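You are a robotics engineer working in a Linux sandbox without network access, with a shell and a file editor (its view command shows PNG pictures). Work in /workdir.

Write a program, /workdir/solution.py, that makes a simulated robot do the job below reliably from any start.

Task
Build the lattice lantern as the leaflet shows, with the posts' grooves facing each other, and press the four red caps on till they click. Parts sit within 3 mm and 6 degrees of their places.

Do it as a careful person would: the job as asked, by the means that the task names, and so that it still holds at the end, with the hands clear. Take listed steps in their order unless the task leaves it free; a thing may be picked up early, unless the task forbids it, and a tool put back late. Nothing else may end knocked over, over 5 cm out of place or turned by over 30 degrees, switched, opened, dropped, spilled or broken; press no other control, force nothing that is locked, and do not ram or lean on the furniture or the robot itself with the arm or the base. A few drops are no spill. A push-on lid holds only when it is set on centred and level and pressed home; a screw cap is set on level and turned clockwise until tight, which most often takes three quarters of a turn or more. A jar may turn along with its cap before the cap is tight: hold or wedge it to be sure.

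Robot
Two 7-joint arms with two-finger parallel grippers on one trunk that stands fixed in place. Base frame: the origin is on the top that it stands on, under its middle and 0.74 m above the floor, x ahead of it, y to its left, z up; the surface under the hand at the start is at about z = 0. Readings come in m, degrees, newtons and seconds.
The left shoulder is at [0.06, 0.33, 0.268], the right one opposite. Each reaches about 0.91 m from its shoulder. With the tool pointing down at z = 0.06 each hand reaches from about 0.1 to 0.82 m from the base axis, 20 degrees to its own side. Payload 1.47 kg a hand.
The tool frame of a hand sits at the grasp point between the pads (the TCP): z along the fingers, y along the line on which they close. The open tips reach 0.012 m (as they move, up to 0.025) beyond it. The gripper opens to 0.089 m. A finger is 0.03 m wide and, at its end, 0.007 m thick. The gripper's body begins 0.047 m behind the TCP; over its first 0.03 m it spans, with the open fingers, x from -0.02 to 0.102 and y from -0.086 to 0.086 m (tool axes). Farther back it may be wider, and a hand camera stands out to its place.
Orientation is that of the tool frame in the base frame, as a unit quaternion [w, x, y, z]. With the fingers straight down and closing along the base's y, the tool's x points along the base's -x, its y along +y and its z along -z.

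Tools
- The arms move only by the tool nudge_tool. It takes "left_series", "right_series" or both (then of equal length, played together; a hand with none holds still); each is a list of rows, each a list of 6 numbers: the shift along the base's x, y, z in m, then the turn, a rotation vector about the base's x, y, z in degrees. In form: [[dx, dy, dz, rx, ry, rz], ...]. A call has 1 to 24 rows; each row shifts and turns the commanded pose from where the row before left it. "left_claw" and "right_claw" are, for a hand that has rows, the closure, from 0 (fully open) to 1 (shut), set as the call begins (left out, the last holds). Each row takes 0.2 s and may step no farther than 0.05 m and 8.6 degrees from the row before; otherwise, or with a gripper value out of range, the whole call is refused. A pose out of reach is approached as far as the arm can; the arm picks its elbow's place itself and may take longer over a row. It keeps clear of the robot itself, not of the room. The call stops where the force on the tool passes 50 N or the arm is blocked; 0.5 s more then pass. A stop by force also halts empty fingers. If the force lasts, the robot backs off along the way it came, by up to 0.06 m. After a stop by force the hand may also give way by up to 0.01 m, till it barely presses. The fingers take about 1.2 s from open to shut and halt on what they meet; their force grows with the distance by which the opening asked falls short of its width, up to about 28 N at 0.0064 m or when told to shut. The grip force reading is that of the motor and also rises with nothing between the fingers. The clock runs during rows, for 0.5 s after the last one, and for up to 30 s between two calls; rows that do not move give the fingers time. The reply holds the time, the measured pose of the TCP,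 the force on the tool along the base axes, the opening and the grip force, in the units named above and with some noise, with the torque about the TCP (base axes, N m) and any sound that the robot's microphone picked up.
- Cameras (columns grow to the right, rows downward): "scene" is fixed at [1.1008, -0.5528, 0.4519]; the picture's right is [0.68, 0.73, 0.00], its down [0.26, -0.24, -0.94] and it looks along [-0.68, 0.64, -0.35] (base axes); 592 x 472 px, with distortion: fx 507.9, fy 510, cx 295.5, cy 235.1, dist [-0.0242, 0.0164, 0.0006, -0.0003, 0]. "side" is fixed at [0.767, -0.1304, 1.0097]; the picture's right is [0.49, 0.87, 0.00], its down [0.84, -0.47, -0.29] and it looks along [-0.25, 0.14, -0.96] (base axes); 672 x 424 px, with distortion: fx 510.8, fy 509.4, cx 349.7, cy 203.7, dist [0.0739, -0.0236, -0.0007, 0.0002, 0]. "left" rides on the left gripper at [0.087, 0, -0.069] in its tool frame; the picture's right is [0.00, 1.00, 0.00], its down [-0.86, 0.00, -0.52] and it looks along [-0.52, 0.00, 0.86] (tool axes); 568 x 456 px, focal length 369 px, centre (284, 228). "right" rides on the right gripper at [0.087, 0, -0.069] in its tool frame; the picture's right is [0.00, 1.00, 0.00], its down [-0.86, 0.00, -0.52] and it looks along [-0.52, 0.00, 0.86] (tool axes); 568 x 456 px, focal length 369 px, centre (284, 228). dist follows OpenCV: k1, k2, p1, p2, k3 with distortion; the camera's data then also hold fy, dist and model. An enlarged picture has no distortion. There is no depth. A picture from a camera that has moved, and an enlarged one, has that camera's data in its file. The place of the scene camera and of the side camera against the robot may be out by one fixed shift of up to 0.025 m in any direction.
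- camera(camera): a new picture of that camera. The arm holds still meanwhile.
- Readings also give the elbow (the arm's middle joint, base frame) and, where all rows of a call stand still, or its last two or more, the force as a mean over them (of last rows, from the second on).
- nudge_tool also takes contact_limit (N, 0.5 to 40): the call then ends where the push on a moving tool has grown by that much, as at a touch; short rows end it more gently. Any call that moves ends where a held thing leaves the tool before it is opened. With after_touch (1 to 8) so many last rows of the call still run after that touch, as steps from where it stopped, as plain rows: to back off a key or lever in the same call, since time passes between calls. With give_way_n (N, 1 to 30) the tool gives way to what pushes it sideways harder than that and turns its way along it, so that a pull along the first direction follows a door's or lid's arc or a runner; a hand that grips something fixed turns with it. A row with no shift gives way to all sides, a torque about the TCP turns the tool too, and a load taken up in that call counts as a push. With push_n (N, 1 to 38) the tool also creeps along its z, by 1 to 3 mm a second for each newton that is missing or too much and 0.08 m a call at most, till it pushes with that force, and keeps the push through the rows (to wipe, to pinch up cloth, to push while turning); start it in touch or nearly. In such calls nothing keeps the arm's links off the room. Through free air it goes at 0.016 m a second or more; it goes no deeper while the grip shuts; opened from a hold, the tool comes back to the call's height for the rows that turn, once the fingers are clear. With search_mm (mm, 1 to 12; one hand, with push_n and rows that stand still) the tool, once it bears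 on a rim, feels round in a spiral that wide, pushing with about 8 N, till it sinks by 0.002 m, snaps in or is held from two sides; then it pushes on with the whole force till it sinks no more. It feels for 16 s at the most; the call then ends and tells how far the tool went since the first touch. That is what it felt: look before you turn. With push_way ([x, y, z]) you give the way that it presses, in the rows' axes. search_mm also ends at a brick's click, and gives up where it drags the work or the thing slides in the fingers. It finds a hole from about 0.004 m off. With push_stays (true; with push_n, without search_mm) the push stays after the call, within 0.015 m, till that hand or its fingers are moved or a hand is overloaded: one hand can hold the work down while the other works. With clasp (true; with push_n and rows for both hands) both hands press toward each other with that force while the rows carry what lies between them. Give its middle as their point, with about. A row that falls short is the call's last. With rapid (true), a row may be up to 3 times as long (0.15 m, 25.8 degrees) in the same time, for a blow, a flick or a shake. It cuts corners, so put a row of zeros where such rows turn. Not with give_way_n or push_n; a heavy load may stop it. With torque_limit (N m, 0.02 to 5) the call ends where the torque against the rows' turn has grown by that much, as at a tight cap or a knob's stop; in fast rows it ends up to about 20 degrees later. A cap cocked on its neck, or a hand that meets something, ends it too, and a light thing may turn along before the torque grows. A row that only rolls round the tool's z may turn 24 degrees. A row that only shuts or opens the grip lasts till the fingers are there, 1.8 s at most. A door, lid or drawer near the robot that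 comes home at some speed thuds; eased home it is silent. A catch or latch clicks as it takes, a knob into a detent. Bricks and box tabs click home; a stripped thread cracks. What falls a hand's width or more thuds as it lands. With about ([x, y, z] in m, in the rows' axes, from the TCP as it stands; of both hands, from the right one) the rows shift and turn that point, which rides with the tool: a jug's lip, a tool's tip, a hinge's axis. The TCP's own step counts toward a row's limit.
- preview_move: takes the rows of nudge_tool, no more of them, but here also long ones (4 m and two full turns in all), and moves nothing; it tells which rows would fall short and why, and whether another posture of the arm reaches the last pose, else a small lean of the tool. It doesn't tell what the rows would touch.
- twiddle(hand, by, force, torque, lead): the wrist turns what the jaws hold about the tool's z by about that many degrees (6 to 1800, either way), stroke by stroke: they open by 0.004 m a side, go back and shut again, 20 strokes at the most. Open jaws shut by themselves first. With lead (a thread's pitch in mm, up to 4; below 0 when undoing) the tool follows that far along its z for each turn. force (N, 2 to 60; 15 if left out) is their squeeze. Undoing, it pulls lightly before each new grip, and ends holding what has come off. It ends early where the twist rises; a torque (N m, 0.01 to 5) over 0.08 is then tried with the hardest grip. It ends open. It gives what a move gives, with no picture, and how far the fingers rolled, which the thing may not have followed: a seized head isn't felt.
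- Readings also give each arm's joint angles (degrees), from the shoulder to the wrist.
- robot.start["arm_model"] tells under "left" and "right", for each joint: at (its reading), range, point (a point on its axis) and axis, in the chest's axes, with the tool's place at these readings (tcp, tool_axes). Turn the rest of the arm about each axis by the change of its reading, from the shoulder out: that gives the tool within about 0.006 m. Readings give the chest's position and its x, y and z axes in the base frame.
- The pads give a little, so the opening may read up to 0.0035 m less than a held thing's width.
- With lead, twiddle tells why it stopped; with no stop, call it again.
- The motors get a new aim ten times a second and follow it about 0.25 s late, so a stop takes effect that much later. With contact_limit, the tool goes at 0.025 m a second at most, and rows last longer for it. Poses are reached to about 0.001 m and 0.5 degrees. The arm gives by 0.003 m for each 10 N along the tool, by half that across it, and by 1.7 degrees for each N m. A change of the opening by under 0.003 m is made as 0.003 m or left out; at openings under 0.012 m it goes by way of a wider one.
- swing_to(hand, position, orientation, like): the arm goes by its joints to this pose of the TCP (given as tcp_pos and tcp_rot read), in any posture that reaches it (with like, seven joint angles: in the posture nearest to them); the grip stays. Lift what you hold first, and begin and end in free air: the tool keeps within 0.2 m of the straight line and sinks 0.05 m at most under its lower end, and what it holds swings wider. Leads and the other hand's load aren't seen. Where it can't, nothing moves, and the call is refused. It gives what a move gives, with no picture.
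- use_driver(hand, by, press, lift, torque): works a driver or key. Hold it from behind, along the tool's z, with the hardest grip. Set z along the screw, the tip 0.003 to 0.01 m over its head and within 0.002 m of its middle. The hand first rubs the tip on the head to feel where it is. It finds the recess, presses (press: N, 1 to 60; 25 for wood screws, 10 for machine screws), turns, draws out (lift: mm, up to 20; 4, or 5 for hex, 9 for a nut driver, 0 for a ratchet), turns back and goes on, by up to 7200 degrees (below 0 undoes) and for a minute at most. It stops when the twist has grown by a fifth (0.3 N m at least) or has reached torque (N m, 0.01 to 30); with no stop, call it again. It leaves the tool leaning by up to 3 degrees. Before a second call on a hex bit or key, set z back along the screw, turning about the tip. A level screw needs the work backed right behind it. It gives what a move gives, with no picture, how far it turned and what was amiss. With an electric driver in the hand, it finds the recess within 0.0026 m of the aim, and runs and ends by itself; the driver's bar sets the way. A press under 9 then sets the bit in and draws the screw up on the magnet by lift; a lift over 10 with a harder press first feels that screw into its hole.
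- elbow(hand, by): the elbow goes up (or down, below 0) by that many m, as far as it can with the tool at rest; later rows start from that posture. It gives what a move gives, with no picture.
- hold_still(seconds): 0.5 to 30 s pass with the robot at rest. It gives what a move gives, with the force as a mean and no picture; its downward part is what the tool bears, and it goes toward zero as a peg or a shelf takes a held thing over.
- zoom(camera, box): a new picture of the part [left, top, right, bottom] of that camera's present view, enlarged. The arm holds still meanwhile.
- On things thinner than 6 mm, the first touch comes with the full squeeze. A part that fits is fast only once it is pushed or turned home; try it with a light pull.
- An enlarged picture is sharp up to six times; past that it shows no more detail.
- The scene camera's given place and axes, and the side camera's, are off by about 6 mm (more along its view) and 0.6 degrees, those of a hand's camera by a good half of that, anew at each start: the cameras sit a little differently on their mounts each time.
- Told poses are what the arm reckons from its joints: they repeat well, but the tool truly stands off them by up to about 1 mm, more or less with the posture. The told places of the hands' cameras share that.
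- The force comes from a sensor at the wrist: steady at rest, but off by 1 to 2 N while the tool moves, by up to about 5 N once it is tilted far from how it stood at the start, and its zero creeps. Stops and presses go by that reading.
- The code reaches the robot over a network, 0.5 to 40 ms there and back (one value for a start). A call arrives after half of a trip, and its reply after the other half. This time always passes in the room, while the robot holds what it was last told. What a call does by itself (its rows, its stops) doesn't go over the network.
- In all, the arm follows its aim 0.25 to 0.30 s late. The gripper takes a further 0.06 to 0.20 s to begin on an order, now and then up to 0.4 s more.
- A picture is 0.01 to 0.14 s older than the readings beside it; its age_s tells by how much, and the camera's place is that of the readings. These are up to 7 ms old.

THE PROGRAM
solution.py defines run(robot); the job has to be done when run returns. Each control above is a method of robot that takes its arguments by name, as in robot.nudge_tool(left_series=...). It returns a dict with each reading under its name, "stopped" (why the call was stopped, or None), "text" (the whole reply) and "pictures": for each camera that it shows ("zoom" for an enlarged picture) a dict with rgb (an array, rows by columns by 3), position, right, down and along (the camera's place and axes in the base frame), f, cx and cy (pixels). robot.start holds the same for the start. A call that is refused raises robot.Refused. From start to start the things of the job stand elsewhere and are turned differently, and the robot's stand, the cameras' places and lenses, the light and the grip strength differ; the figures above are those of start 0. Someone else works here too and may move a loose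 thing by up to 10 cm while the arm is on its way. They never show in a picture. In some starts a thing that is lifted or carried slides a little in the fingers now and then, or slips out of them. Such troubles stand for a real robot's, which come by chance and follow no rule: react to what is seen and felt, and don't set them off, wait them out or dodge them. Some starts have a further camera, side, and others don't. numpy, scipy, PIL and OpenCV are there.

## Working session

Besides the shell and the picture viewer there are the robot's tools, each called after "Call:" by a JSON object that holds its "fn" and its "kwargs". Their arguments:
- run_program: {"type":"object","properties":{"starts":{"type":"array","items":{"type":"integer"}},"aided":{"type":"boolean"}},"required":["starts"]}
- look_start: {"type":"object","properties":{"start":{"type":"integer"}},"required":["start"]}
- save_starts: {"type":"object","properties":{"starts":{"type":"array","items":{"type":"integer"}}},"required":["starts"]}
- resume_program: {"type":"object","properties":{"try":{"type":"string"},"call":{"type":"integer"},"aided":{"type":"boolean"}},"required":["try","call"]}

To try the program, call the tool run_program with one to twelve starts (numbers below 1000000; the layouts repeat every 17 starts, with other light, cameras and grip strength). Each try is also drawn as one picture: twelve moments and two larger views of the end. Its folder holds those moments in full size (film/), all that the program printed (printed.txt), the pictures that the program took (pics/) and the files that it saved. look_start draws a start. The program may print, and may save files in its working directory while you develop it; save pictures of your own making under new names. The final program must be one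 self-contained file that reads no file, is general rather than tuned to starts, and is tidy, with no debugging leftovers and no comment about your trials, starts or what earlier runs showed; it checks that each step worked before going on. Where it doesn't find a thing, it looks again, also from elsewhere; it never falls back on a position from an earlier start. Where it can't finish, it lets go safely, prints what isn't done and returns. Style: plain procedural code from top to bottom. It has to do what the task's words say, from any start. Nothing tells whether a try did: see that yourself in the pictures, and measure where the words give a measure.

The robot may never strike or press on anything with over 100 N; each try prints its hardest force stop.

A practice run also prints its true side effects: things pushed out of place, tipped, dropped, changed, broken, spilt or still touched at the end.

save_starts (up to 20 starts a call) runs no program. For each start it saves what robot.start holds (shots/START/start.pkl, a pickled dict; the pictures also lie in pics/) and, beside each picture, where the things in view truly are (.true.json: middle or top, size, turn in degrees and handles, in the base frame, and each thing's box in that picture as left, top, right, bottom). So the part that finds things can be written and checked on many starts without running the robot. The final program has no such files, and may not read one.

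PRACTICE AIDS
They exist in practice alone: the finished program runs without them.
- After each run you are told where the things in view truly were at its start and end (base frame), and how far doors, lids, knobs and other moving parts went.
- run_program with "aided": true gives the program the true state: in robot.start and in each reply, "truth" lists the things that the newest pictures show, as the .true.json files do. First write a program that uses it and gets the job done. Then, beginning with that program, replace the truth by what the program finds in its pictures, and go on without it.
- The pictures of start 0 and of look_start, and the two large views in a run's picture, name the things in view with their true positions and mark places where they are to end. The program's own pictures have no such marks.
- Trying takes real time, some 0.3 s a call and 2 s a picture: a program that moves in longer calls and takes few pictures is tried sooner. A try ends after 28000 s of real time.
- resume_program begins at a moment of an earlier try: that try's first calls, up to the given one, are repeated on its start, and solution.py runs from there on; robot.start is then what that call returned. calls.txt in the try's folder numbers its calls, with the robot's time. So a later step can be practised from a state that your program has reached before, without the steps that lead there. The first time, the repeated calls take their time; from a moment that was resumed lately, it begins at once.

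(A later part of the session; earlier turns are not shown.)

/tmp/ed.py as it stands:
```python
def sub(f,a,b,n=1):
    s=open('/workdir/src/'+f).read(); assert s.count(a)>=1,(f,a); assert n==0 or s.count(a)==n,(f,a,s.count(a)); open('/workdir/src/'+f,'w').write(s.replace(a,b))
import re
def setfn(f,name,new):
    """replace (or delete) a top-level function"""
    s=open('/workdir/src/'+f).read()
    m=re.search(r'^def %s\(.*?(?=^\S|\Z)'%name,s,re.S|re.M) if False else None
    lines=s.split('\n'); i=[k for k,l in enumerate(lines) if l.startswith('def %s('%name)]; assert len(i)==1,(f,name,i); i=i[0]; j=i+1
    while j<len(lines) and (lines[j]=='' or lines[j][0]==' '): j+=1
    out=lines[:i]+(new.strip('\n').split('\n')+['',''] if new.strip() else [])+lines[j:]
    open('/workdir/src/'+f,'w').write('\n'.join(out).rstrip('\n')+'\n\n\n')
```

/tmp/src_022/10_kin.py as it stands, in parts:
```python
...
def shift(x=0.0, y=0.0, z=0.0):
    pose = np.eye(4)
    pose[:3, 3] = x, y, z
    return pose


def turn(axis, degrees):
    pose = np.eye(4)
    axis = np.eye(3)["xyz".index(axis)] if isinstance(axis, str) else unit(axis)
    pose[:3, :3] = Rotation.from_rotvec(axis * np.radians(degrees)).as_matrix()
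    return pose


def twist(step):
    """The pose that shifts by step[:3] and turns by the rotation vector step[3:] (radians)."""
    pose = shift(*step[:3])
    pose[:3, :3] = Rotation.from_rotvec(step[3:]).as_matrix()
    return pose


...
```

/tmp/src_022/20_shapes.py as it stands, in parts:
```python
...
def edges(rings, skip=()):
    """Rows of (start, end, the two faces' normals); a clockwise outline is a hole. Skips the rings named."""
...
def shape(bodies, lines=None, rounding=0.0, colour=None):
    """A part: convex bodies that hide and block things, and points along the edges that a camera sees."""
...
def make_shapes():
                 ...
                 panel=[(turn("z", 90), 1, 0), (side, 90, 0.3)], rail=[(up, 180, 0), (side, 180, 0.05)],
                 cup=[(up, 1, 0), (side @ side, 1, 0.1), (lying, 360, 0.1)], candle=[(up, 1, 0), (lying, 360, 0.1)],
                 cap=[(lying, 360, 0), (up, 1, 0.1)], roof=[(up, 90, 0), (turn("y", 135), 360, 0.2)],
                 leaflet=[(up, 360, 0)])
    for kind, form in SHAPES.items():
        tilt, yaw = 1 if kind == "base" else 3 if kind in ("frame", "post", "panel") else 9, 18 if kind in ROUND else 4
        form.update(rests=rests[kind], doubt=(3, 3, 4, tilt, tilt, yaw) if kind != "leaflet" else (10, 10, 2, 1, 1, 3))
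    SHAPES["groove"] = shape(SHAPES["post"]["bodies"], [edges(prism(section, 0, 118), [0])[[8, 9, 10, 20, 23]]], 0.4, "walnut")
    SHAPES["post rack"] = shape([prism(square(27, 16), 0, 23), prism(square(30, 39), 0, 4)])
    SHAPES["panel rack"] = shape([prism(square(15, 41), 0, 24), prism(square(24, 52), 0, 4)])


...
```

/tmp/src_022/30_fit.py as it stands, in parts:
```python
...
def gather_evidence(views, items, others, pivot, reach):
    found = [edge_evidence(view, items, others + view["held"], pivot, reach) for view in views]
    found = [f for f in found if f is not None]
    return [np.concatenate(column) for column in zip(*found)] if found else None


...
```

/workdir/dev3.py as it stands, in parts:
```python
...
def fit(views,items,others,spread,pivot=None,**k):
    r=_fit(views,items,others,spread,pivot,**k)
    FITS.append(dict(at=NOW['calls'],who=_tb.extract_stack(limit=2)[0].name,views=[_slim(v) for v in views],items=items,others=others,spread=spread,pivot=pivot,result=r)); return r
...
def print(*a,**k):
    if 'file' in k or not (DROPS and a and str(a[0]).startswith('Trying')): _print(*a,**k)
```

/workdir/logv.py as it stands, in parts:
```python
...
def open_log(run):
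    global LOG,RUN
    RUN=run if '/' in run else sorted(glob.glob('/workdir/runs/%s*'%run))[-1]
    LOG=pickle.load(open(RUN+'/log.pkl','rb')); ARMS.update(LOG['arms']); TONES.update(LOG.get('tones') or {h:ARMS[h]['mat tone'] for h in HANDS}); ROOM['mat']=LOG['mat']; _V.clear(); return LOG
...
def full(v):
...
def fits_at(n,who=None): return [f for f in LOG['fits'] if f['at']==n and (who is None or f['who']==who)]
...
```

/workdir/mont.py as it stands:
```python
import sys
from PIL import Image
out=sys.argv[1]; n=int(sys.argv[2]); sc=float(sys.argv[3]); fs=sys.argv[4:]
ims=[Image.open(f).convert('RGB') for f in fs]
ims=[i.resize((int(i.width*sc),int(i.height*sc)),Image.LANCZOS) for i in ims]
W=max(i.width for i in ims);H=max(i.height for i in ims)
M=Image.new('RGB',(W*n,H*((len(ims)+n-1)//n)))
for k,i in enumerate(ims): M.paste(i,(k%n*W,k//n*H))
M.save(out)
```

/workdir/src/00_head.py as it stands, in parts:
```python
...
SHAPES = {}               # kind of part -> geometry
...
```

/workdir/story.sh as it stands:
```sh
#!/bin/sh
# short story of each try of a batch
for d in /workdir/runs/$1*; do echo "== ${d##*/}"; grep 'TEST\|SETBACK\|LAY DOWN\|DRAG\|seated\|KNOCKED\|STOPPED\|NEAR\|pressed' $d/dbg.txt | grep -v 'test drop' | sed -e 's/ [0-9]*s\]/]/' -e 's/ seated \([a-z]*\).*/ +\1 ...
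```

Call:
{"fn": "run_program", "kwargs": {"starts": [51,62,58,66]}}

```text
start 51: the program ran to its end; ended at 2490 s after 1741 calls; force stops 0; side effects: none; picture: runs/023_start51/film.png
truly, at the start (base frame, m): oak lantern base middle [0.425, 0.02, 0.029], turned 90.0 degrees; red candle cup middle [0.608, -0.182, 0.024], turned 73.0 degrees; battery candle middle [0.624, 0.195, 0.037], turned 99.0 degrees; grooved walnut post middle [0.546, -0.305, 0.096], turned 90.0 degrees; lattice panel middle [0.492, 0.325, 0.064], turned 90.0 degrees; maple rail middle [0.271, 0.29, 0.017], turned -146.0 degrees; grooved walnut post middle [0.492, -0.305, 0.096], turned 90.0 degrees; lattice panel middle [0.444, 0.325, 0.064], turned 90.0 degrees; maple rail middle [0.411, 0.187, 0.022], turned 81.0 degrees; grooved walnut post middle [0.438, -0.305, 0.096], turned 90.0 degrees; lattice panel middle [0.396, 0.325, 0.064], turned 90.0 degrees; maple rail middle [0.555, -0.106, 0.022], turned 178.0 degrees; grooved walnut post middle [0.384, -0.305, 0.096], turned 90.0 degrees; lattice panel middle [0.348, 0.325, 0.064], turned 90.0 degrees; maple rail middle [0.538, 0.191, 0.022], turned 92.0 degrees; oak top frame middle [0.41, -0.163, 0.017], turned 90.0 degrees
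truly, at the end (base frame, m): oak lantern base middle [0.426, 0.02, 0.029], turned 90.0 degrees; red candle cup middle [0.425, 0.02, 0.05], turned 24.0 degrees; battery candle middle [0.426, 0.02, 0.076], turned 37.0 degrees; grooved walnut post middle [0.371, 0.074, 0.098], turned -90.0 degrees; lattice panel middle [0.492, 0.325, 0.064], turned 90.0 degrees; maple rail middle [0.271, 0.29, 0.017], turned -145.0 degrees; grooved walnut post middle [0.48, -0.033, 0.098], turned 91.0 degrees; lattice panel middle [0.444, 0.325, 0.064], turned 90.0 degrees; maple rail middle [0.393, 0.19, 0.019], turned 82.0 degrees; grooved walnut post middle [0.372, -0.034, 0.098], turned 0.0 degrees; lattice panel middle [0.396, 0.325, 0.064], turned 90.0 degrees; maple rail middle [0.59, -0.102, 0.022], turned 178.0 degrees; grooved walnut post middle [0.479, 0.075, 0.098], turned -180.0 degrees; lattice panel middle [0.348, 0.325, 0.064], turned 90.0 degrees; maple rail middle [0.538, 0.191, 0.022], turned 92.0 degrees; oak top frame middle [0.41, -0.163, 0.017], turned 90.0 degrees
test ends
real 3303 cpu 584 calls 1735 sim 2489.9

start 62: the program ran to its end; ended at 2126 s after 1475 calls; force stops 0; side effects: none; picture: runs/023_start62/film.png
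truly, at the start (base frame, m): oak lantern base middle [0.425, 0.02, 0.029], turned 90.0 degrees; red candle cup middle [0.608, 0.03, 0.024], turned 23.0 degrees; battery candle middle [0.618, -0.353, 0.037], turned 69.0 degrees; grooved walnut post middle [0.546, -0.305, 0.096], turned 90.0 degrees; lattice panel middle [0.492, 0.325, 0.064], turned 90.0 degrees; maple rail middle [0.322, 0.151, 0.022], turned -26.0 degrees; grooved walnut post middle [0.492, -0.305, 0.096], turned 90.0 degrees; lattice panel middle [0.444, 0.325, 0.064], turned 90.0 degrees; maple rail middle [0.29, 0.332, 0.01], turned -93.0 degrees; grooved walnut post middle [0.438, -0.305, 0.096], turned 90.0 degrees; lattice panel middle [0.396, 0.325, 0.064], turned 90.0 degrees; maple rail middle [0.504, 0.166, 0.022], turned -174.0 degrees; grooved walnut post middle [0.384, -0.305, 0.096], turned 90.0 degrees; lattice panel middle [0.348, 0.325, 0.064], turned 90.0 degrees; maple rail middle [0.582, 0.129, 0.022], turned 178.0 degrees; oak top frame middle [0.41, -0.163, 0.017], turned 90.0 degrees
truly, at the end (base frame, m): oak lantern base middle [0.425, 0.02, 0.029], turned 90.0 degrees; red candle cup middle [0.425, 0.02, 0.05], turned 115.0 degrees; battery candle middle [0.425, 0.02, 0.076], turned 120.0 degrees; grooved walnut post middle [0.371, 0.075, 0.097], turned 1.0 degrees; lattice panel middle [0.492, 0.325, 0.064], turned 90.0 degrees; maple rail middle [0.322, 0.151, 0.022], turned -26.0 degrees; grooved walnut post middle [0.479, -0.034, 0.098], turned 90.0 degrees; lattice panel middle [0.444, 0.325, 0.064], turned 90.0 degrees; maple rail middle [0.29, 0.332, 0.01], turned -93.0 degrees; grooved walnut post middle [0.479, 0.074, 0.098], turned -179.0 degrees;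 lattice panel middle [0.396, 0.325, 0.064], turned 90.0 degrees; maple rail middle [0.504, 0.168, 0.022], turned -177.0 degrees; grooved walnut post middle [0.371, -0.034, 0.098], turned -1.0 degrees; lattice panel middle [0.348, 0.325, 0.064], turned 90.0 degrees; maple rail middle [0.582, 0.13, 0.022], turned 178.0 degrees; oak top frame middle [0.41, -0.163, 0.017], turned 90.0 degrees
test ends
real 2739 cpu 521 calls 1473 sim 2125.8

start 58: the program ran to its end; ended at 909 s after 532 calls; force stops 0; side effects: lantern cap1 on the floor; picture: runs/023_start58/film.png
truly, at the start (base frame, m): oak lantern base middle [0.425, -0.08, 0.029], turned 90.0 degrees; red candle cup middle [0.586, -0.262, 0.024], turned 163.0 degrees; battery candle middle [0.555, -0.164, 0.037], turned 150.0 degrees; grooved walnut post middle [0.546, -0.405, 0.096], turned 90.0 degrees; lattice panel middle [0.492, 0.225, 0.064], turned 90.0 degrees; maple rail middle [0.273, 0.049, 0.007], turned -83.0 degrees; grooved walnut post middle [0.492, -0.405, 0.096], turned 90.0 degrees; lattice panel middle [0.444, 0.225, 0.064], turned 90.0 degrees; maple rail middle [0.374, 0.101, 0.022], turned -173.0 degrees; grooved walnut post middle [0.438, -0.405, 0.096], turned 90.0 degrees; lattice panel middle [0.396, 0.225, 0.064], turned 90.0 degrees; maple rail middle [0.608, 0.06, 0.022], turned 107.0 degrees; grooved walnut post middle [0.384, -0.405, 0.096], turned 90.0 degrees; lattice panel middle [0.348, 0.225, 0.064], turned 90.0 degrees; maple rail middle [0.492, 0.085, 0.022], turned 90.0 degrees; oak top frame middle [0.41, -0.263, 0.017], turned 90.0 degrees
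truly, at the end (base frame, m): oak lantern base middle [0.425, -0.08, 0.029], turned 90.0 degrees; red candle cup middle [0.456, -0.288, 0.034], turned -114.0 degrees; battery candle middle [0.556, -0.163, 0.037], turned 150.0 degrees; grooved walnut post middle [0.546, -0.405, 0.096], turned 90.0 degrees; lattice panel middle [0.492, 0.225, 0.064], turned 90.0 degrees; maple rail middle [0.273, 0.049, 0.007], turned -83.0 degrees; grooved walnut post middle [0.492, -0.405, 0.096], turned 90.0 degrees; lattice panel middle [0.444, 0.225, 0.064], turned 90.0 degrees; maple rail middle [0.374, 0.101, 0.022], turned -173.0 degrees; grooved walnut post middle [0.438, -0.405, 0.096], turned 90.0 degrees; lattice panel middle [0.396, 0.225, 0.064], turned 90.0 degrees; maple rail middle [0.608, 0.06, 0.022], turned 107.0 degrees; grooved walnut post middle [0.384, -0.405, 0.096], turned 90.0 degrees; lattice panel middle [0.348, 0.225, 0.064], turned 90.0 degrees; maple rail middle [0.492, 0.085, 0.022], turned 90.0 degrees; oak top frame middle [0.407, -0.256, 0.017], turned 91.0 degrees
Not done: cup, candle, post, panel, rail, frame, cap, roof.
real 1490 cpu 544 calls 532 sim 908.8

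start 66: the program ran to its end; ended at 2379 s after 1498 calls; force stops 0; side effects: lantern candle on the floor; picture: runs/023_start66/film.png
truly, at the start (base frame, m): oak lantern base middle [0.475, 0.17, 0.029], turned 90.0 degrees; red candle cup middle [0.679, -0.089, 0.024], turned 34.0 degrees; battery candle middle [0.605, 0.299, 0.037], turned 138.0 degrees; grooved walnut post middle [0.596, -0.155, 0.096], turned 90.0 degrees; lattice panel middle [0.542, 0.475, 0.064], turned 90.0 degrees; maple rail middle [0.398, 0.335, 0.022], turned 90.0 degrees; grooved walnut post middle [0.542, -0.155, 0.096], turned 90.0 degrees; lattice panel middle [0.494, 0.475, 0.064], turned 90.0 degrees; maple rail middle [0.446, 0.335, 0.022], turned 90.0 degrees; grooved walnut post middle [0.488, -0.155, 0.096], turned 90.0 degrees; lattice panel middle [0.446, 0.475, 0.064], turned 90.0 degrees; maple rail middle [0.494, 0.335, 0.022], turned 90.0 degrees; grooved walnut post middle [0.434, -0.155, 0.096], turned 90.0 degrees; lattice panel middle [0.398, 0.475, 0.064], turned 90.0 degrees; maple rail middle [0.542, 0.335, 0.022], turned 90.0 degrees; oak top frame middle [0.46, -0.013, 0.017], turned 90.0 degrees
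truly, at the end (base frame, m): oak lantern base middle [0.475, 0.171, 0.029], turned 90.0 degrees; red candle cup middle [0.475, 0.171, 0.05], turned 25.0 degrees; battery candle middle [1.203, 0.06, -0.715], turned 55.0 degrees; grooved walnut post middle [0.421, 0.117, 0.098], turned 0.0 degrees; lattice panel middle [0.542, 0.475, 0.064], turned 90.0 degrees; maple rail middle [0.398, 0.335, 0.022], turned 90.0 degrees; grooved walnut post middle [0.529, 0.117, 0.098], turned 90.0 degrees; lattice panel middle [0.494, 0.475, 0.064], turned 90.0 degrees; maple rail middle [0.433, 0.335, 0.022], turned 106.0 degrees; grooved walnut post middle [0.528, 0.225, 0.098], turned -179.0 degrees; lattice panel middle [0.446, 0.475, 0.064], turned 90.0 degrees; maple rail middle [0.494, 0.335, 0.022], turned 90.0 degrees; grooved walnut post middle [0.42, 0.225, 0.098], turned -90.0 degrees; lattice panel middle [0.398, 0.475, 0.064], turned 90.0 degrees; maple rail middle [0.54, 0.335, 0.022], turned 89.0 degrees; oak top frame middle [0.46, -0.013, 0.017], turned 90.0 degrees
test ends
real 3541 cpu 1140 calls 1496 sim 2378.4
```

```bash
cd /workdir && ./story.sh 023
```

```text
== 023_start51
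[91] TEST DROP cup (580 -135 86|-0 -0 33) [95] left [173] +cup [173] TEST AGAIN cup [191] TEST DROP cup (581 254 104|0 -10 0) [195] left [273] +cup [273] TEST AGAIN cup [290] TEST DROP cup (413 177 117|7 5 15) [294] left [330] the cup lies otherwise than it seemed [337] the cup lies otherwise than it seemed [395] +cup [414] TEST DROP candle (551 104 101|-0 -0 -74) [418] left [495] +candle [495] TEST AGAIN candle [513] TEST DROP candle (525 151 144|-0 -7 -55) [517] left [598] +candle [598] TEST AGAIN candle [617] TEST DROP candle (541 27 98|10 -11 1) [621] left [699] +candle [751] +post [769] TEST DROP post (493 -64 111|-0 0 90) [773] left [807] DRAG right (500 -150 63|179 13 -0) [ -0 -40    0 ] [ 49 -40   0  [890] +post [909] TEST DROP post (428 -101 166|0 10 -168) [913] left [957] LAY DOWN (539 -19 22|-69 -69 -69) 0.004 [976] the post lies otherwise than it seemed [983] the post lies otherwise than it seemed [991] the post lies otherwise than it seemed [1072] +post [1092] LAY DOWN (340 241 22|90 -0 -0) 0.0 [1112] the post lies otherwise than it seemed [1168] +post [1168] the post does not sit right [1221] +post [1221] TEST AGAIN post [1239] TEST DROP post (414 58 144|-14 18 169) [1243] left [1280] the post lies otherwise than it seemed [1287] DRAG left (432 182 53|124 -112 -14) [0 0 0.] [42  -0  0 ] 14.66 [1319] LAY DOWN (600 200 22|-69 -69 -69) 0.0 [1381] +post [1381] the post does not sit right [1433] +post [1433] TEST AGAIN post [1451] TEST DROP post (543 -312 143|14 -0 75) [1455] left [1563] the post did not go in [1598] +post [1598] the post does not sit right [1668] the post did not go in [1735] +post 
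== 023_start58
[92] TEST DROP cup (525 -168 119|1 0 38) [96] left [130] the cup lies otherwise than it seemed [187] +cup [187] TEST AGAIN cup [205] TEST DROP cup (460 22 155|-3 -11 -41) [209] left [286] +cup [286] TEST AGAIN cup [304] TEST DROP cup (411 -238 85|4 -4 11) [308] left [352] LAY DOWN (420 -299 47|179 -0 -1) 0.004 [378] LAY DOWN (421 -299 48|179 -0 -1) 0.004 [402] the cup lies otherwise than it seemed [402] DRAG left (415 -287 69|161 36 4) [ -0 -20    0 ] [  1 -20    0 ] [421] DRAG right (430 -311 69|-152 -64 8) [0 0 0.] [42  -0  0 ] 21.022 [453] LAY DOWN (449 -301 47|178 -0 -0) 0.008 [479] LAY DOWN (451 -301 47|178 -0 -0) 0.004 [487] DRAG right (462 -307 69|-144 -83 10) [ 0 40   0 ] [10 40   0 ] 2 [522] LAY DOWN (454 -288 46|-179 1 -1) 0.006 
== 023_start62
[90] TEST DROP cup (487 13 100|0 0 -60) [94] left [171] +cup [171] TEST AGAIN cup [189] TEST DROP cup (473 101 128|10 10 -3) [193] left [271] +cup [271] TEST AGAIN cup [289] TEST DROP cup (524 -191 136|7 -6 6) [293] left [371] +cup [390] TEST DROP candle (600 -246 92|0 0 43) [394] left [471] +candle [471] TEST AGAIN candle [490] TEST DROP candle (537 89 136|11 8 -13) [494] left [546] LAY DOWN (592 10 31|-12 -94 -57) 0.0 [607] +candle [607] TEST AGAIN candle [625] TEST DROP candle (421 -203 155|-2 4 56) [629] left [709] +candle [728] STOPPED swing_to stopped (right hand): the held thing left the t [728] the arm was stopped on its way [729] left [809] +post [828] TEST DROP post (417 -123 112|0 0 30) [832] left [867] the post lies otherwise than it seemed [918] +post [926] the post lies otherwise than it seemed [977] +post [985] the post lies otherwise than it seemed [1058] +post [1058] the post does not sit right [1139] +post [1139] TEST AGAIN post [1157] TEST DROP post (535 -76 149|4 4 -73) [1161] left [1196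] DRAG left (541 22 49|148 -25 -6) [-0 20   0 ] [35 20  0 ] 21.67 [1236] LAY DOWN (561 -38 22|-69 69 69) 0.0 [1311] +post [1311] TEST AGAIN post [1330] TEST DROP post (546 -130 170|6 -0 120) [1334] left [1368] the post lies otherwise than it seemed [1420] +post [1420] the post does not sit right [1473] +post 
== 023_start66
[91] TEST DROP cup (657 -44 86|-0 -0 39) [95] left [172] +cup [172] TEST AGAIN cup [191] TEST DROP cup (431 200 122|0 -10 -24) [195] left [273] +cup [273] TEST AGAIN cup [291] TEST DROP cup (574 91 157|-0 -4 45) [295] left [375] +cup [393] TEST DROP candle (546 229 95|-2 1 -12) [397] left [433] DRAG left (590 228 74|180 0 -0) [-0 40   0 ] [-14  39   0 ] 6.03 [450] DRAG left (591 226 71|-164 -2 0) [-0 20   0 ] [-12  19   0 ] 5.9 [518] +candle [518] TEST AGAIN candle [535] TEST DROP candle (542 311 145|2 -10 56) [539] left [565] no candle can be gripped where it lies [593] no candle can be gripped where it lies [619] no candle is seen [658] no candle can be gripped where it lies [695] the candle lies otherwise than it seemed [705] no candle can be gripped where it lies [732] no candle is seen [758] TEST FAILED candle [809] +post [830] TEST DROP post (530 48 143|0 0 138) [834] left [914] +post [933] TEST DROP post (550 56 116|0 -0 90) [937] left [1016] +post [1026] the post lies otherwise than it seemed [1043] LAY DOWN (609 470 22|90 0 0) 0.0 [1069] the post has moved [1077] the post lies otherwise than it seemed [1130] +post [1130] the post does not sit right [1182] +post [1182] TEST AGAIN post [1202] TEST DROP post (477 347 131|2 -4 78) [1206] left [1239] the post lies otherwise than it seemed [1246] the post lies otherwise than it seemed [1300] +post [1300] TEST AGAIN post [1319] TEST DROP post (565 323 173|6 3 -71) [1323] left [1360] DRAG left (572 254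 49|140 -56 -15) [-0 60   0 ] [17 60  0 ] 23. [1367] NEAR LEAFLET 0 [ -7   47  28   67 -34  96  65.7] [1368] NEAR LEAFLET 0 [ -7   48   28   67 -34  96  65.7] [1376] DRAG left (560 299 56|124 129 -0) [0 0 0.] [54   0  0 ] 15.3792 [1443] +post [1443] the post does not sit right [1496] +post 
```

```bash
cd /workdir && grep -v 'checkpoint' runs/023_start62/dbg.txt | sed -n '/^\[7[12]/,$p' | grep 'measured post\|seated\|DELIVER\|stock post\|SETBACK\|grooves\|push\|TEST' | cut -c1-170 | awk '!/grooves/ || 1' | grep -v "test drop" | sed -n '1,75p'; ls runs/023_start62/film | tail -4
```

```text
[89 149s] DELIVER cup seat 0 rise 0.0 q [-40.   9.   0. 123.   0.  48.  49.]
[90 151s] TEST DROP cup (487.6 13.6 100.7|0.36 0.12 -60.10)
[94 156s] SETBACK the cup has left the fingers
[120 183s]    grooves [ 16.   9.  -9. -23.]
[120 183s]    grooves [ 17.  22. -11. -11.]
[120 183s]    grooves [  9.  10.  13. -19.]
[120 183s]    grooves [ 17.   1. -10.  -3.]
[120 183s] stock post 4 of 4 (439.4 -305.3 35.2|-0.11 -0.16 89.82) (547.7 -304.2 36.0|-0.38 -0.17 90.90) (385.1 -305.6 35.1|-0.25 -0.03 178.65) (493.7 -305.1 30.5|-0.20 -
[138 231s] DELIVER cup seat 0 rise 0.0 q [-40.   9.   0. 123.   0.  48.  20.]
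[160 257s] push 5 short 1.5546 force [0.1 0.5 0.7]
[171 266s] seated cup [ 0.5  0.1 -0.1] 0.2467 [(1.91, 0.98, 0), (1.88, 0.99, 0.05), (1.71, 0.97, 0.2)] 
[171 266s] TEST AGAIN cup
[189 291s] TEST DROP cup (473.8 101.9 128.2|10.97 10.81 -3.33)
[193 297s] SETBACK the cup has left the fingers
[220 326s]    grooves [10. 21. -4. -9.]
[220 326s]    grooves [ 19.   4.  -6. -15.]
[220 326s]    grooves [13. -6. 13. 18.]
[220 326s]    grooves [12. 26. -4. -4.]
[220 326s] stock post 4 of 4 (548.2 -305.0 35.2|-0.29 -0.15 91.31) (440.2 -304.7 36.9|-0.15 -0.32 91.33) (385.9 -305.5 36.3|-0.11 -0.25 -0.54) (494.0 -304.5 32.5|-0.15 -1
[238 378s] DELIVER cup seat 0 rise 0.0 q [-40.   8.   0. 123.   0.  48.  19.]
[260 403s] push 5 short 1.9646 force [-1.1  0.3  2.7]
[271 412s] seated cup [-0.2 -0.3 -0.2] 0.2205 [(1.86, 0.92, 0), (1.8, 0.91, 0.05), (1.65, 0.91, 0.2)] 
[271 412s] TEST AGAIN cup
[289 439s] TEST DROP cup (524.9 -191.2 136.4|7.88 -6.58 6.17)
[293 444s] SETBACK the cup has left the fingers
[321 479s]    grooves [  9.  14. -18.  -8.]
[321 479s]    grooves [  6.  14. -18.  -5.]
[321 479s]    grooves [  7.   9. -17. -18.]
[321 479s]    grooves [-20.   2.   8. -15.]
[321 479s] stock post 4 of 4 (546.5 -303.8 36.6|-0.06 -0.20 90.55) (492.8 -304.2 37.4|-0.21 -0.41 88.23) (439.3 -305.6 40.6|-0.27 -0.62 89.33) (385.1 -306.0 39.7|-0.17 -0
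[338 524s] DELIVER cup seat 0 rise 0.0 q [  44.   13.    0.  117.    0.   49. -106.]
[360 550s] push 5 short 1.4431 force [-0.9 -0.9  4.2]
[371 559s] seated cup [ 0.1  0.1 -0.1] 0.6572 [(1.88, 0.95, 0), (1.83, 0.95, 0.05), (1.68, 0.95, 0.2)] 
[389 583s] DELIVER candle seat 0 rise 0.002 q [  44.   11.    0.  116.    0.   53. -107.]
[390 585s] TEST DROP candle (600.2 -246.1 92.7|0.37 0.02 43.67)
[394 590s] SETBACK the candle has left the fingers
[421 621s]    grooves [ -9.  17.  21. -13.]
[421 621s]    grooves [19.  2. -9. -0.]
[421 621s]    grooves [ 13.  -5.  -2. -20.]
[421 621s]    grooves [  8.   4.   9. -20.]
[421 621s] stock post 4 of 4 (547.6 -304.4 35.4|-0.28 -0.11 91.09) (493.9 -305.2 35.3|-0.30 -0.20 89.21) (439.6 -305.6 42.1|0.03 -0.53 89.43) (385.4 -305.8 34.7|-0.27 -0.
[438 667s] DELIVER candle seat 0 rise 0.002 q [  44.   11.    0.  115.    0.   53. -136.]
[460 694s] push 5 short -0.0463 force [-0.1  0.   0. ]
[471 703s] seated candle [-0.6 -0.2 -0.5] 1.135 [(1.52, 0.89, 0), (1.47, 0.89, 0.05), (1.32, 0.89, 0.2)] 
[471 703s] TEST AGAIN candle
[490 733s] TEST DROP candle (537.8 89.7 136.5|11.28 8.17 -13.13)
[494 738s] SETBACK the candle has left the fingers
[520 767s]    grooves [ -9.  10.  22. -10.]
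[520 767s]    grooves [ 18.  35.  -4. -14.]
[520 767s]    grooves [10. -4. 14. 17.]
[520 767s]    grooves [11. 28. -6. -2.]
[520 767s] stock post 4 of 4 (547.9 -304.7 35.3|-0.27 -0.10 90.45) (439.9 -304.6 42.3|-0.34 0.26 91.26) (385.9 -305.1 36.4|-0.08 -0.26 -0.49) (493.8 -304.8 35.8|-0.56 -0.
[573 874s] DELIVER candle seat 0 rise 0.008 q [ 62.  29.   0.  96. -37.  84. -45.]
[596 902s] push 5 short -1.159 force [ 0.   0.1 -0.1]
[607 911s] seated candle [-0.7  0.5  0.6] 0.5968 [(1.08, 0.8, 0), (0.9, 0.82, 0.2), (0.66, 0.43, 0.05)] 
[607 911s] TEST AGAIN candle
[625 942s] TEST DROP candle (421.2 -203.7 155.4|-2.48 4.05 56.41)
[629 947s] SETBACK the candle has left the fingers
[658 979s]    grooves [ 13.  11. -19.  -8.]
[658 979s]    grooves [ 11.  14. -17.  -7.]
[658 979s]    grooves [  9.   8. -16. -15.]
[658 979s]    grooves [-19.   4.   8. -17.]
[658 979s] stock post 4 of 4 (546.4 -303.9 36.4|-0.06 -0.14 90.57) (492.8 -304.1 37.2|-0.16 -0.33 88.11) (439.3 -305.3 38.9|-0.39 -0.48 88.79) (384.9 -305.9 39.0|-0.20 -0
[675 1028s] DELIVER candle seat 0 rise 0.002 q [  44.   11.    0.  115.    0.   53. -136.]
[698 1055s] push 5 short 0.1636 force [ 0.1 -0.1  0.1]
[709 1064s] seated candle [-0.5  0.4 -0.5] 1.2342 [(1.54, 0.88, 0), (1.49, 0.88, 0.05), (1.34, 0.89, 0.2)] 
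[717 1081s]    grooves [ 24.   9. -17. -24.]
[717 1081s] measured post (492.8 -304.1 37.2|-0.16 -0.33 88.11) -> (492.1 -304.4 36.3|-0.05 -0.20 90.22) 
[727 1094s] DELIVER post seat 3 rise 0.0 q [  52.    8.    0.  109.    0.   63. -128.]
[728 1096s] SETBACK the arm was stopped on its way
[729 1097s] SETBACK the post has left the fingers
[756 1128s]    grooves [ 16.  20. -10. -12.]
[756 1128s]    grooves [ 13.   6.  -9. -23.]
[756 1128s]    grooves [ 11.   8.   8. -18.]
[756 1128s]    grooves [ 0. 25.  4. 19.]
08_1227s.png
09_1537s.png
10_1794s.png
11_2126s.png
```

```bash
cd /workdir && grep -v 'checkpoint' runs/023_start62/dbg.txt | awk -F'[][ ]' '$2>=750' | grep -B1 'measured post\|seated' | grep -v '^--\|scene' | cut -c1-150 | awk '/grooves/{g=$0; sub(/.*grooves/,"",g); next} {print $0, g; g=""}' | grep 'measured\|seated'; python mont.py v/a.png 2 1.2 runs/023_start62/film/11_2126s.png $(ls runs/023_start62/pics/*.png | sort -t/ -k4 -n | tail -3)
```

```text
[763 1164s] measured post (547.7 -304.4 36.5|-0.33 -0.09 91.31) -> (546.2 -304.7 36.6|0.10 -0.10 90.23)   [ 22.  26. -11. -17.]
[809 1219s] seated post [ 0.1 -0.1  0.1] 0.1682 [(1.81, 0.95, 0), (1.76, 0.94, 0.05), (1.61, 0.95, 0.2)]   [ 23.  30. -12. -14.]
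[817 1233s] measured post (439.5 -305.4 35.1|-0.16 -0.11 89.95) -> (438.2 -304.6 36.1|-0.13 -0.24 90.10)   [ 24.   9. -13. -23.]
[867 1324s] measured post (417.6 -123.8 30.1|2.05 -0.21 1.41) -> (419.8 -123.8 41.7|0.01 -0.05 30.65)   [ 26. -14. -24.  24.]
[874 1339s] measured post (419.8 -123.8 41.7|0.01 -0.05 30.65) -> (419.6 -123.7 40.9|0.02 0.07 31.09)   [ 14.  26. -21. -15.]
[918 1390s] seated post [ 0.1 -0.1  0.4] 0.8422 [(1.86, 0.97, 0), (1.81, 0.97, 0.05), (1.66, 0.97, 0.2)]   [ 11.  28. -19. -14.]
[926 1402s] measured post (385.6 -304.8 36.1|0.18 -0.34 -0.78) -> (384.3 -304.8 36.5|0.01 -0.19 90.05)   [-23.  14.  15. -20.]
[933 1411s] measured post (384.3 -304.8 36.5|0.01 -0.19 90.05) -> (384.4 -304.7 36.6|-0.03 -0.23 90.21)   [  6.  13.  -5. -23.]
[977 1461s] seated post [-0.1 -0.3  0.6] 0.7855 [(1.81, 0.94, 0), (1.76, 0.94, 0.05), (1.6, 0.94, 0.2)]   [ 30.   8. -15. -21.]
[985 1472s] measured post (507.1 -195.9 24.0|-78.47 -62.11 -79.09) -> (507.5 -196.3 22.8|-78.62 -62.44 -79.21)   [ 22.  -6.  -3. -12.]
[992 1478s] measured post (507.5 -196.3 22.8|-78.62 -62.44 -79.21) -> (507.3 -196.5 22.5|-78.56 -62.49 -79.19)   [ 23.   0.  -5. -12.]
[1058 1557s] seated post [-0.1 -0.2  0.4] 90.4248 [(1.79, 0.94, 0), (1.73, 0.93, 0.05), (1.59, 0.94, 0.2)]   [-3.  7. 23. -3.]
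[1067 1567s] measured post (479.3 -34.0 38.0|0.38 0.11 -179.16) -> (479.6 -34.2 38.7|-0.00 -0.03 -179.65)   [ 22.  21. -12. -18.]
[1139 1647s] seated post [-0.1 -0.4  0.3] 0.3608 [(1.85, 0.97, 0), (1.8, 0.97, 0.05), (1.65, 0.97, 0.2)]   [ 22.  27. -18. -15.]
[1146 1656s] measured post (370.6 73.3 38.9|0.14 -0.06 -89.70) -> (371.6 74.2 39.0|0.19 -0.05 -89.89)   [ 23.  20. -18. -11.]
[1196 1747s] measured post (556.3 63.0 24.3|-22.51 -113.34 120.50) -> (555.7 62.0 21.6|-21.15 -116.52 117.33)   [  5.   0.   0. -26.]
[1216 1789s] measured post (591.6 82.1 21.6|-21.15 -116.52 117.33) -> (598.3 76.0 22.5|90.36 51.60 -91.23)   [-21.   0.   0. -26.]
[1226 1802s] measured post (598.3 76.0 22.5|90.36 51.60 -91.23) -> (598.2 75.0 21.4|91.26 52.61 -90.56)   [  0.   1. -25. -15.]
[1259 1854s] measured post (561.0 -38.3 22.0|-69.47 69.16 69.47) -> (561.3 -38.7 21.9|-69.65 69.70 68.91)   [  2.  -6. -24. -10.]
[1311 1916s] seated post [-2.1  1.   1.3] 1.0957 [(1.68, 0.89, 0), (1.63, 0.89, 0.05), (1.47, 0.88, 0.2)]   [ 24.  29. -23.  12.]
[1320 1929s] measured post (480.0 -34.0 37.9|0.03 -0.07 89.90) -> (479.3 -34.0 38.8|0.09 -0.12 90.07)   [ 22.  28. -11. -16.]
[1368 2002s] measured post (553.9 -153.3 19.4|87.75 18.95 20.12) -> (553.2 -154.4 22.8|87.05 -55.53 87.53)   [-21.  25.  -0.  -0.]
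[1375 2009s] measured post (553.2 -154.4 22.8|87.05 -55.53 87.53) -> (552.8 -154.1 22.1|87.32 -55.69 87.23)   [ 24.  -5.  -7. -13.]
[1420 2062s] seated post [-0.2  0.   0.5] 179.8448 [(1.79, 0.97, 0.05), (1.73, 0.86, 0), (1.53, 0.86, 0.2)]   [ 26.  32. -10. -17.]
[1428 2073s] measured post (479.2 -33.9 38.5|0.26 -0.00 -89.49) -> (479.4 -33.5 38.9|0.17 -0.06 -89.58)   [ 17.  22. -13. -13.]
[1473 2126s] seated post [-0.3  0.1  0.2] 0.2654 [(1.83, 0.95, 0), (1.78, 0.95, 0.05), (1.63, 0.95, 0.2)]   [ 21.  22. -17. -11.]
```

View /workdir/v/a.png

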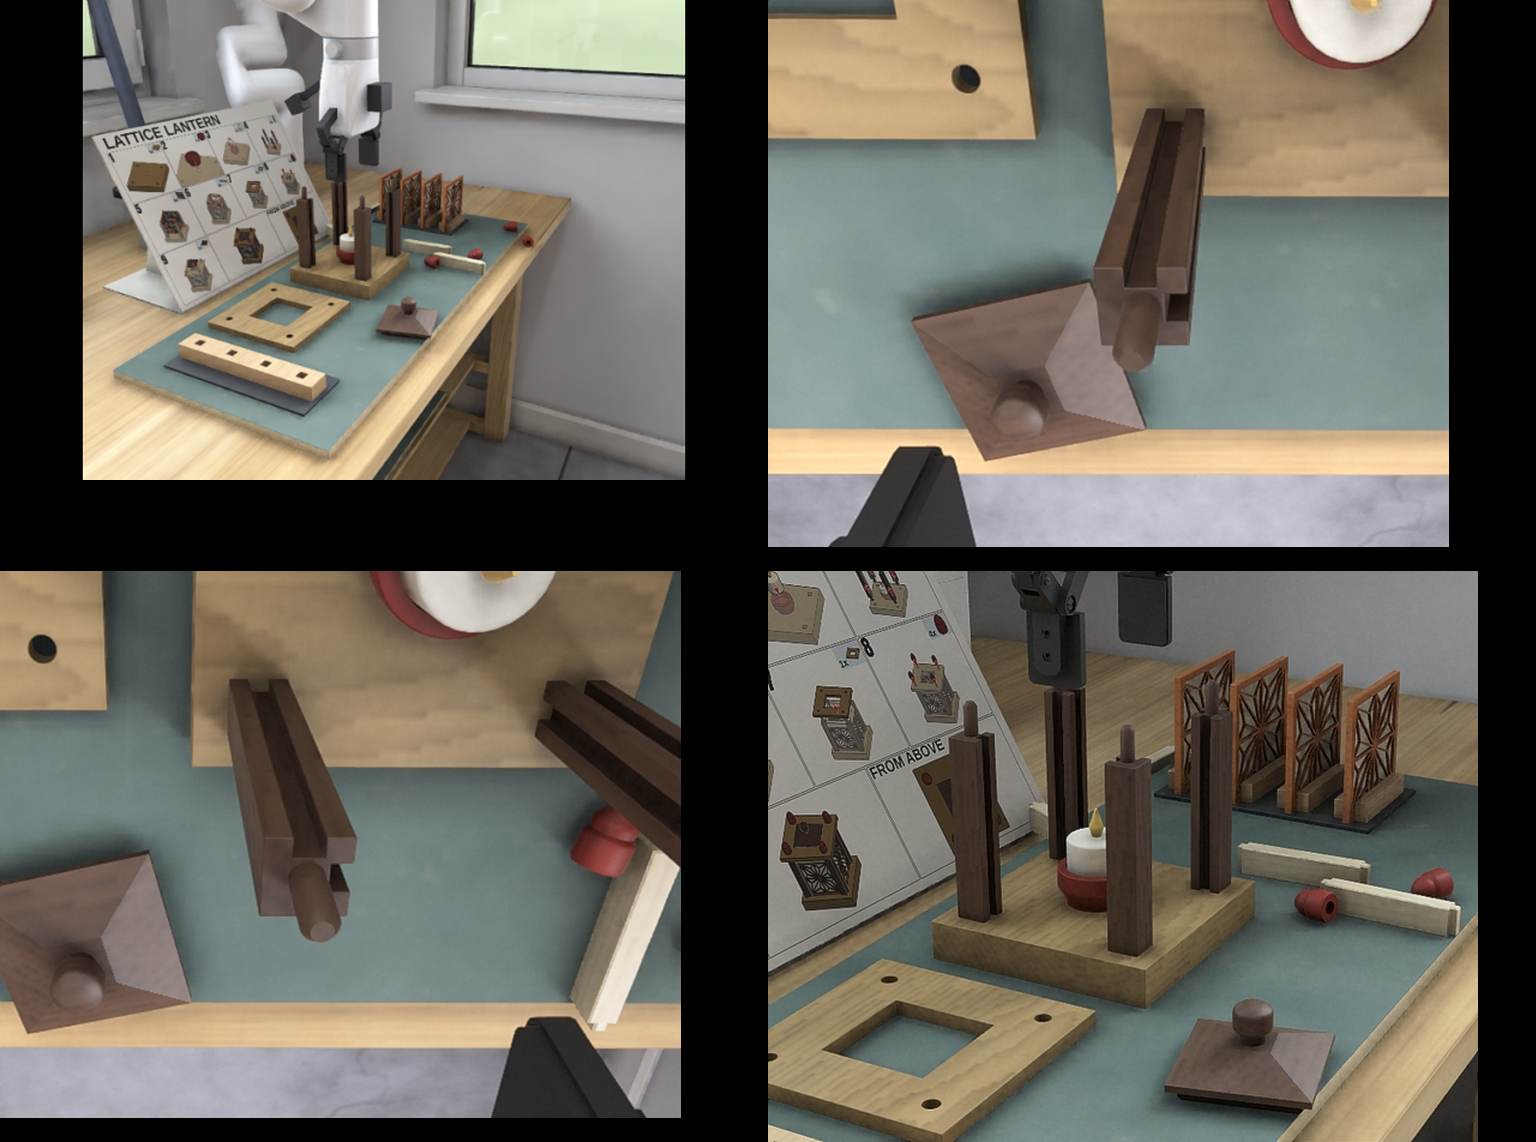

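```bash
cd /workdir && python - <<'E'
exec(open('/tmp/ed.py').read())
sub('20_shapes.py','''    SHAPES["post rack"]''','''    SHAPES["ends"] = shape(SHAPES["post"]["bodies"], [edges(tenon, [2]), edges(pin, [0, 1])], 0.4, "walnut")
    SHAPES["post rack"]''')
E
cat > /tmp/t5.py <<'E'
exec(open('/workdir/logv.py').read())
def dbg(*a): pass
def borne_out(views, kind, pose, others):
    evidence = gather_evidence(views, [(kind, pose)], others, pose, 4)
    if not evidence: return 0
    _, strength, offset, _, pixel = evidence
    strength = (strength * (np.abs(offset) < np.maximum(0.0005 / pixel, 1)[:, None])).max(axis=1)
    return (strength - 0.3).sum() / (len(strength) + 15)
import re
for r in sys.argv[1:]:
    L=open_log(r); out=[]
    for l in open(RUN+'/dbg.txt'):
        m=re.match(r'\[(\d+) .*measured post .*-> \((.*)\)',l); s=re.match(r'\[(\d+) .*seated post',l)
        if not(m or s): continue
        n=int((m or s)[1]); F=[f for f in fits_at(n,'scored_fits') if f['items'][0][0]=='post']
        if m: x=np.array(re.split('[ |]',m[2]),float); p=twist(np.r_[x[:3]/1e3,np.radians(x[3:])])
        else: f=max(F,key=lambda f:f['result'][1]); p=f['result'][0]@f['items'][0][1]
        V=[full(v) for v in F[0]['views']]; O=F[0]['others']; sc=[]
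        for q in (p,p@shift(z=0.118)@turn('x',180)):
            q=fit(V,[('post',q)],O,(0.5,0.5,0.5,0.3,0.3,0.3))[0]@q
            sc.append(max(borne_out(V,'ends',q@turn('z',0),O),-9))
        out.append('%d%s %d/%d'%(n,'S' if s else 'U' if p[2,2]>.9 else 'L',sc[0]*100,sc[1]*100))
    print(r,'  '.join(out),flush=True)
E
export OMP_NUM_THREADS=1; (python /tmp/t5.py 023_start62 023_start66 > /tmp/o0 2>&1 &) ; python /tmp/t5.py 023_start51 022_start56 022_start53 021_start38 > /tmp/o1 2>&1; sleep 5; cat /tmp/o0 /tmp/o1
```

```text
023_start62 717U 16/-9  763U 15/-6  809S 16/-13  817U 18/-10  867U 31/-6  874U 25/-4  918S 20/-6  926U 34/-7  933U 34/-7  977S 28/-10  985L 31/-8  992L 31/-8  1058S 23/-7  1067U 17/-9  1139S 17/-11  1146U 25/-8  1196L -8/36  1216L -3/24  1226L -3/29  1259L -4/27  1311S -12/30  1320U 15/-7  1368L 31/-7  1375L 21/-5  1420S 23/-11  1428U 19/-11  1473S 16/-14
023_start66 765U 19/-5  809S 25/-7  818U 10/-7  870U 23/-10  914S 23/-11  922U 17/-5  971L 32/0  1016S 26/-7  1026L 36/-8  1033L 38/-7  1063L 17/-7  1077L -22/-18  1084L 26/-5  1130S 31/-9  1138U 23/-8  1182S 13/-11  1190U 16/-9  1239L 33/-9  1246L 32/-7  1253L 32/-7  1300S 19/-13  1309U 12/-12  1360L 30/-18  1376L 28/-9  1390L 25/-17  1398L 21/-8  1443S 27/-5  1452U 23/-8  1496S 23/-9
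023_start51 707U 18/-9  751S 22/-11  758U 16/-8  807L -11/28  822L 35/-10  830U 14/-6  890S 12/-9  897U 35/-7  947L 29/-10  976L 23/-15  983L 8/-10  991L 23/-10  999L 23/-14  1072S 28/-5  1082L 31/-7  1112L 17/-13  1119L 19/-13  1168S 25/-7  1176U 17/-10  1221S 28/-9  1229U 13/-13  1280L 0/-10  1287L 27/-9  1301L 24/-14  1309L 19/0  1336L 25/-5  1381S 25/-6  1389U 21/-10  1433S 26/-7  1441U 16/-6  1489L 28/-13  1497L 26/-4  1598S 22/-9  1607U 16/-8  1735S 17/-8
022_start56 191U 17/-9  240U 17/-10  286S 18/-9  294U 17/-11  345S 28/-11  352U 33/-7  359U 33/-7  412S 28/-10  420L 28/-6  469S 20/-14  478U 13/-3  523S 23/-5
022_start53 185U 16/-5  235S 22/-4  243U 20/-8  292U 18/-6  336S 29/-6  343U 33/-7  350U 33/-6  396S 32/-5  404L 29/-2  453S 22/-7  463U 24/-9  512S 17/-12
021_start38 176U 18/-7  225S 21/-9  232U 20/-7  289S 16/-9  296U 35/-5  339S 30/-10  346U 25/-9  393L 28/-8  409L 27/-8  416L 30/-12  442L 31/-9  468L 31/-10  494L 31/-11  520L 31/-12  546L 30/-12  572L 31/-12  598L 33/-12  624L 32/-10  650L 33/-9  676L 32/-11  702L 33/-10  728L 33/-10  754L 33/-10  780L 32/-9  806L 34/-10  850L 38/-10  858L 33/-7  887L 34/-11  913L 34/-11  939L 35/-8
```

```bash
cd /workdir && ls && wc -l src/*.py dev3.py && cat build.sh && cat /tmp/ed.py
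```

```text
__pycache__
build.sh
dev2.py
dev3.py
devlib.py
ends.py
logv.py
mont.py
mounts007.pkl
off.py
pics
rect.py
runs
shots
simplan.py
solution.py
src
start0
story.sh
v
    92 src/00_head.py
   133 src/10_kin.py
   157 src/20_shapes.py
   161 src/30_fit.py
   249 src/35_detect.py
   148 src/40_room.py
   133 src/50_move.py
   222 src/55_look.py
   296 src/60_plan.py
   180 src/65_measure.py
   244 src/70_steps.py
   114 src/80_run.py
   124 dev3.py
  2253 total
#!/bin/sh
# ./build.sh ['extra python line']
cd /workdir; cat src/*.py dev3.py > solution.py; echo "${1:-}" >> solution.py; python -m py_compile solution.py && wc -l solution.py
def sub(f,a,b,n=1):
    s=open('/workdir/src/'+f).read(); assert s.count(a)>=1,(f,a); assert n==0 or s.count(a)==n,(f,a,s.count(a)); open('/workdir/src/'+f,'w').write(s.replace(a,b))
import re
def setfn(f,name,new):
    """replace (or delete) a top-level function"""
    s=open('/workdir/src/'+f).read()
    m=re.search(r'^def %s\(.*?(?=^\S|\Z)'%name,s,re.S|re.M) if False else None
    lines=s.split('\n'); i=[k for k,l in enumerate(lines) if l.startswith('def %s('%name)]; assert len(i)==1,(f,name,i); i=i[0]; j=i+1
    while j<len(lines) and (lines[j]=='' or lines[j][0]==' '): j+=1
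    out=lines[:i]+(new.strip('\n').split('\n')+['',''] if new.strip() else [])+lines[j:]
    open('/workdir/src/'+f,'w').write('\n'.join(out).rstrip('\n')+'\n\n\n')
```

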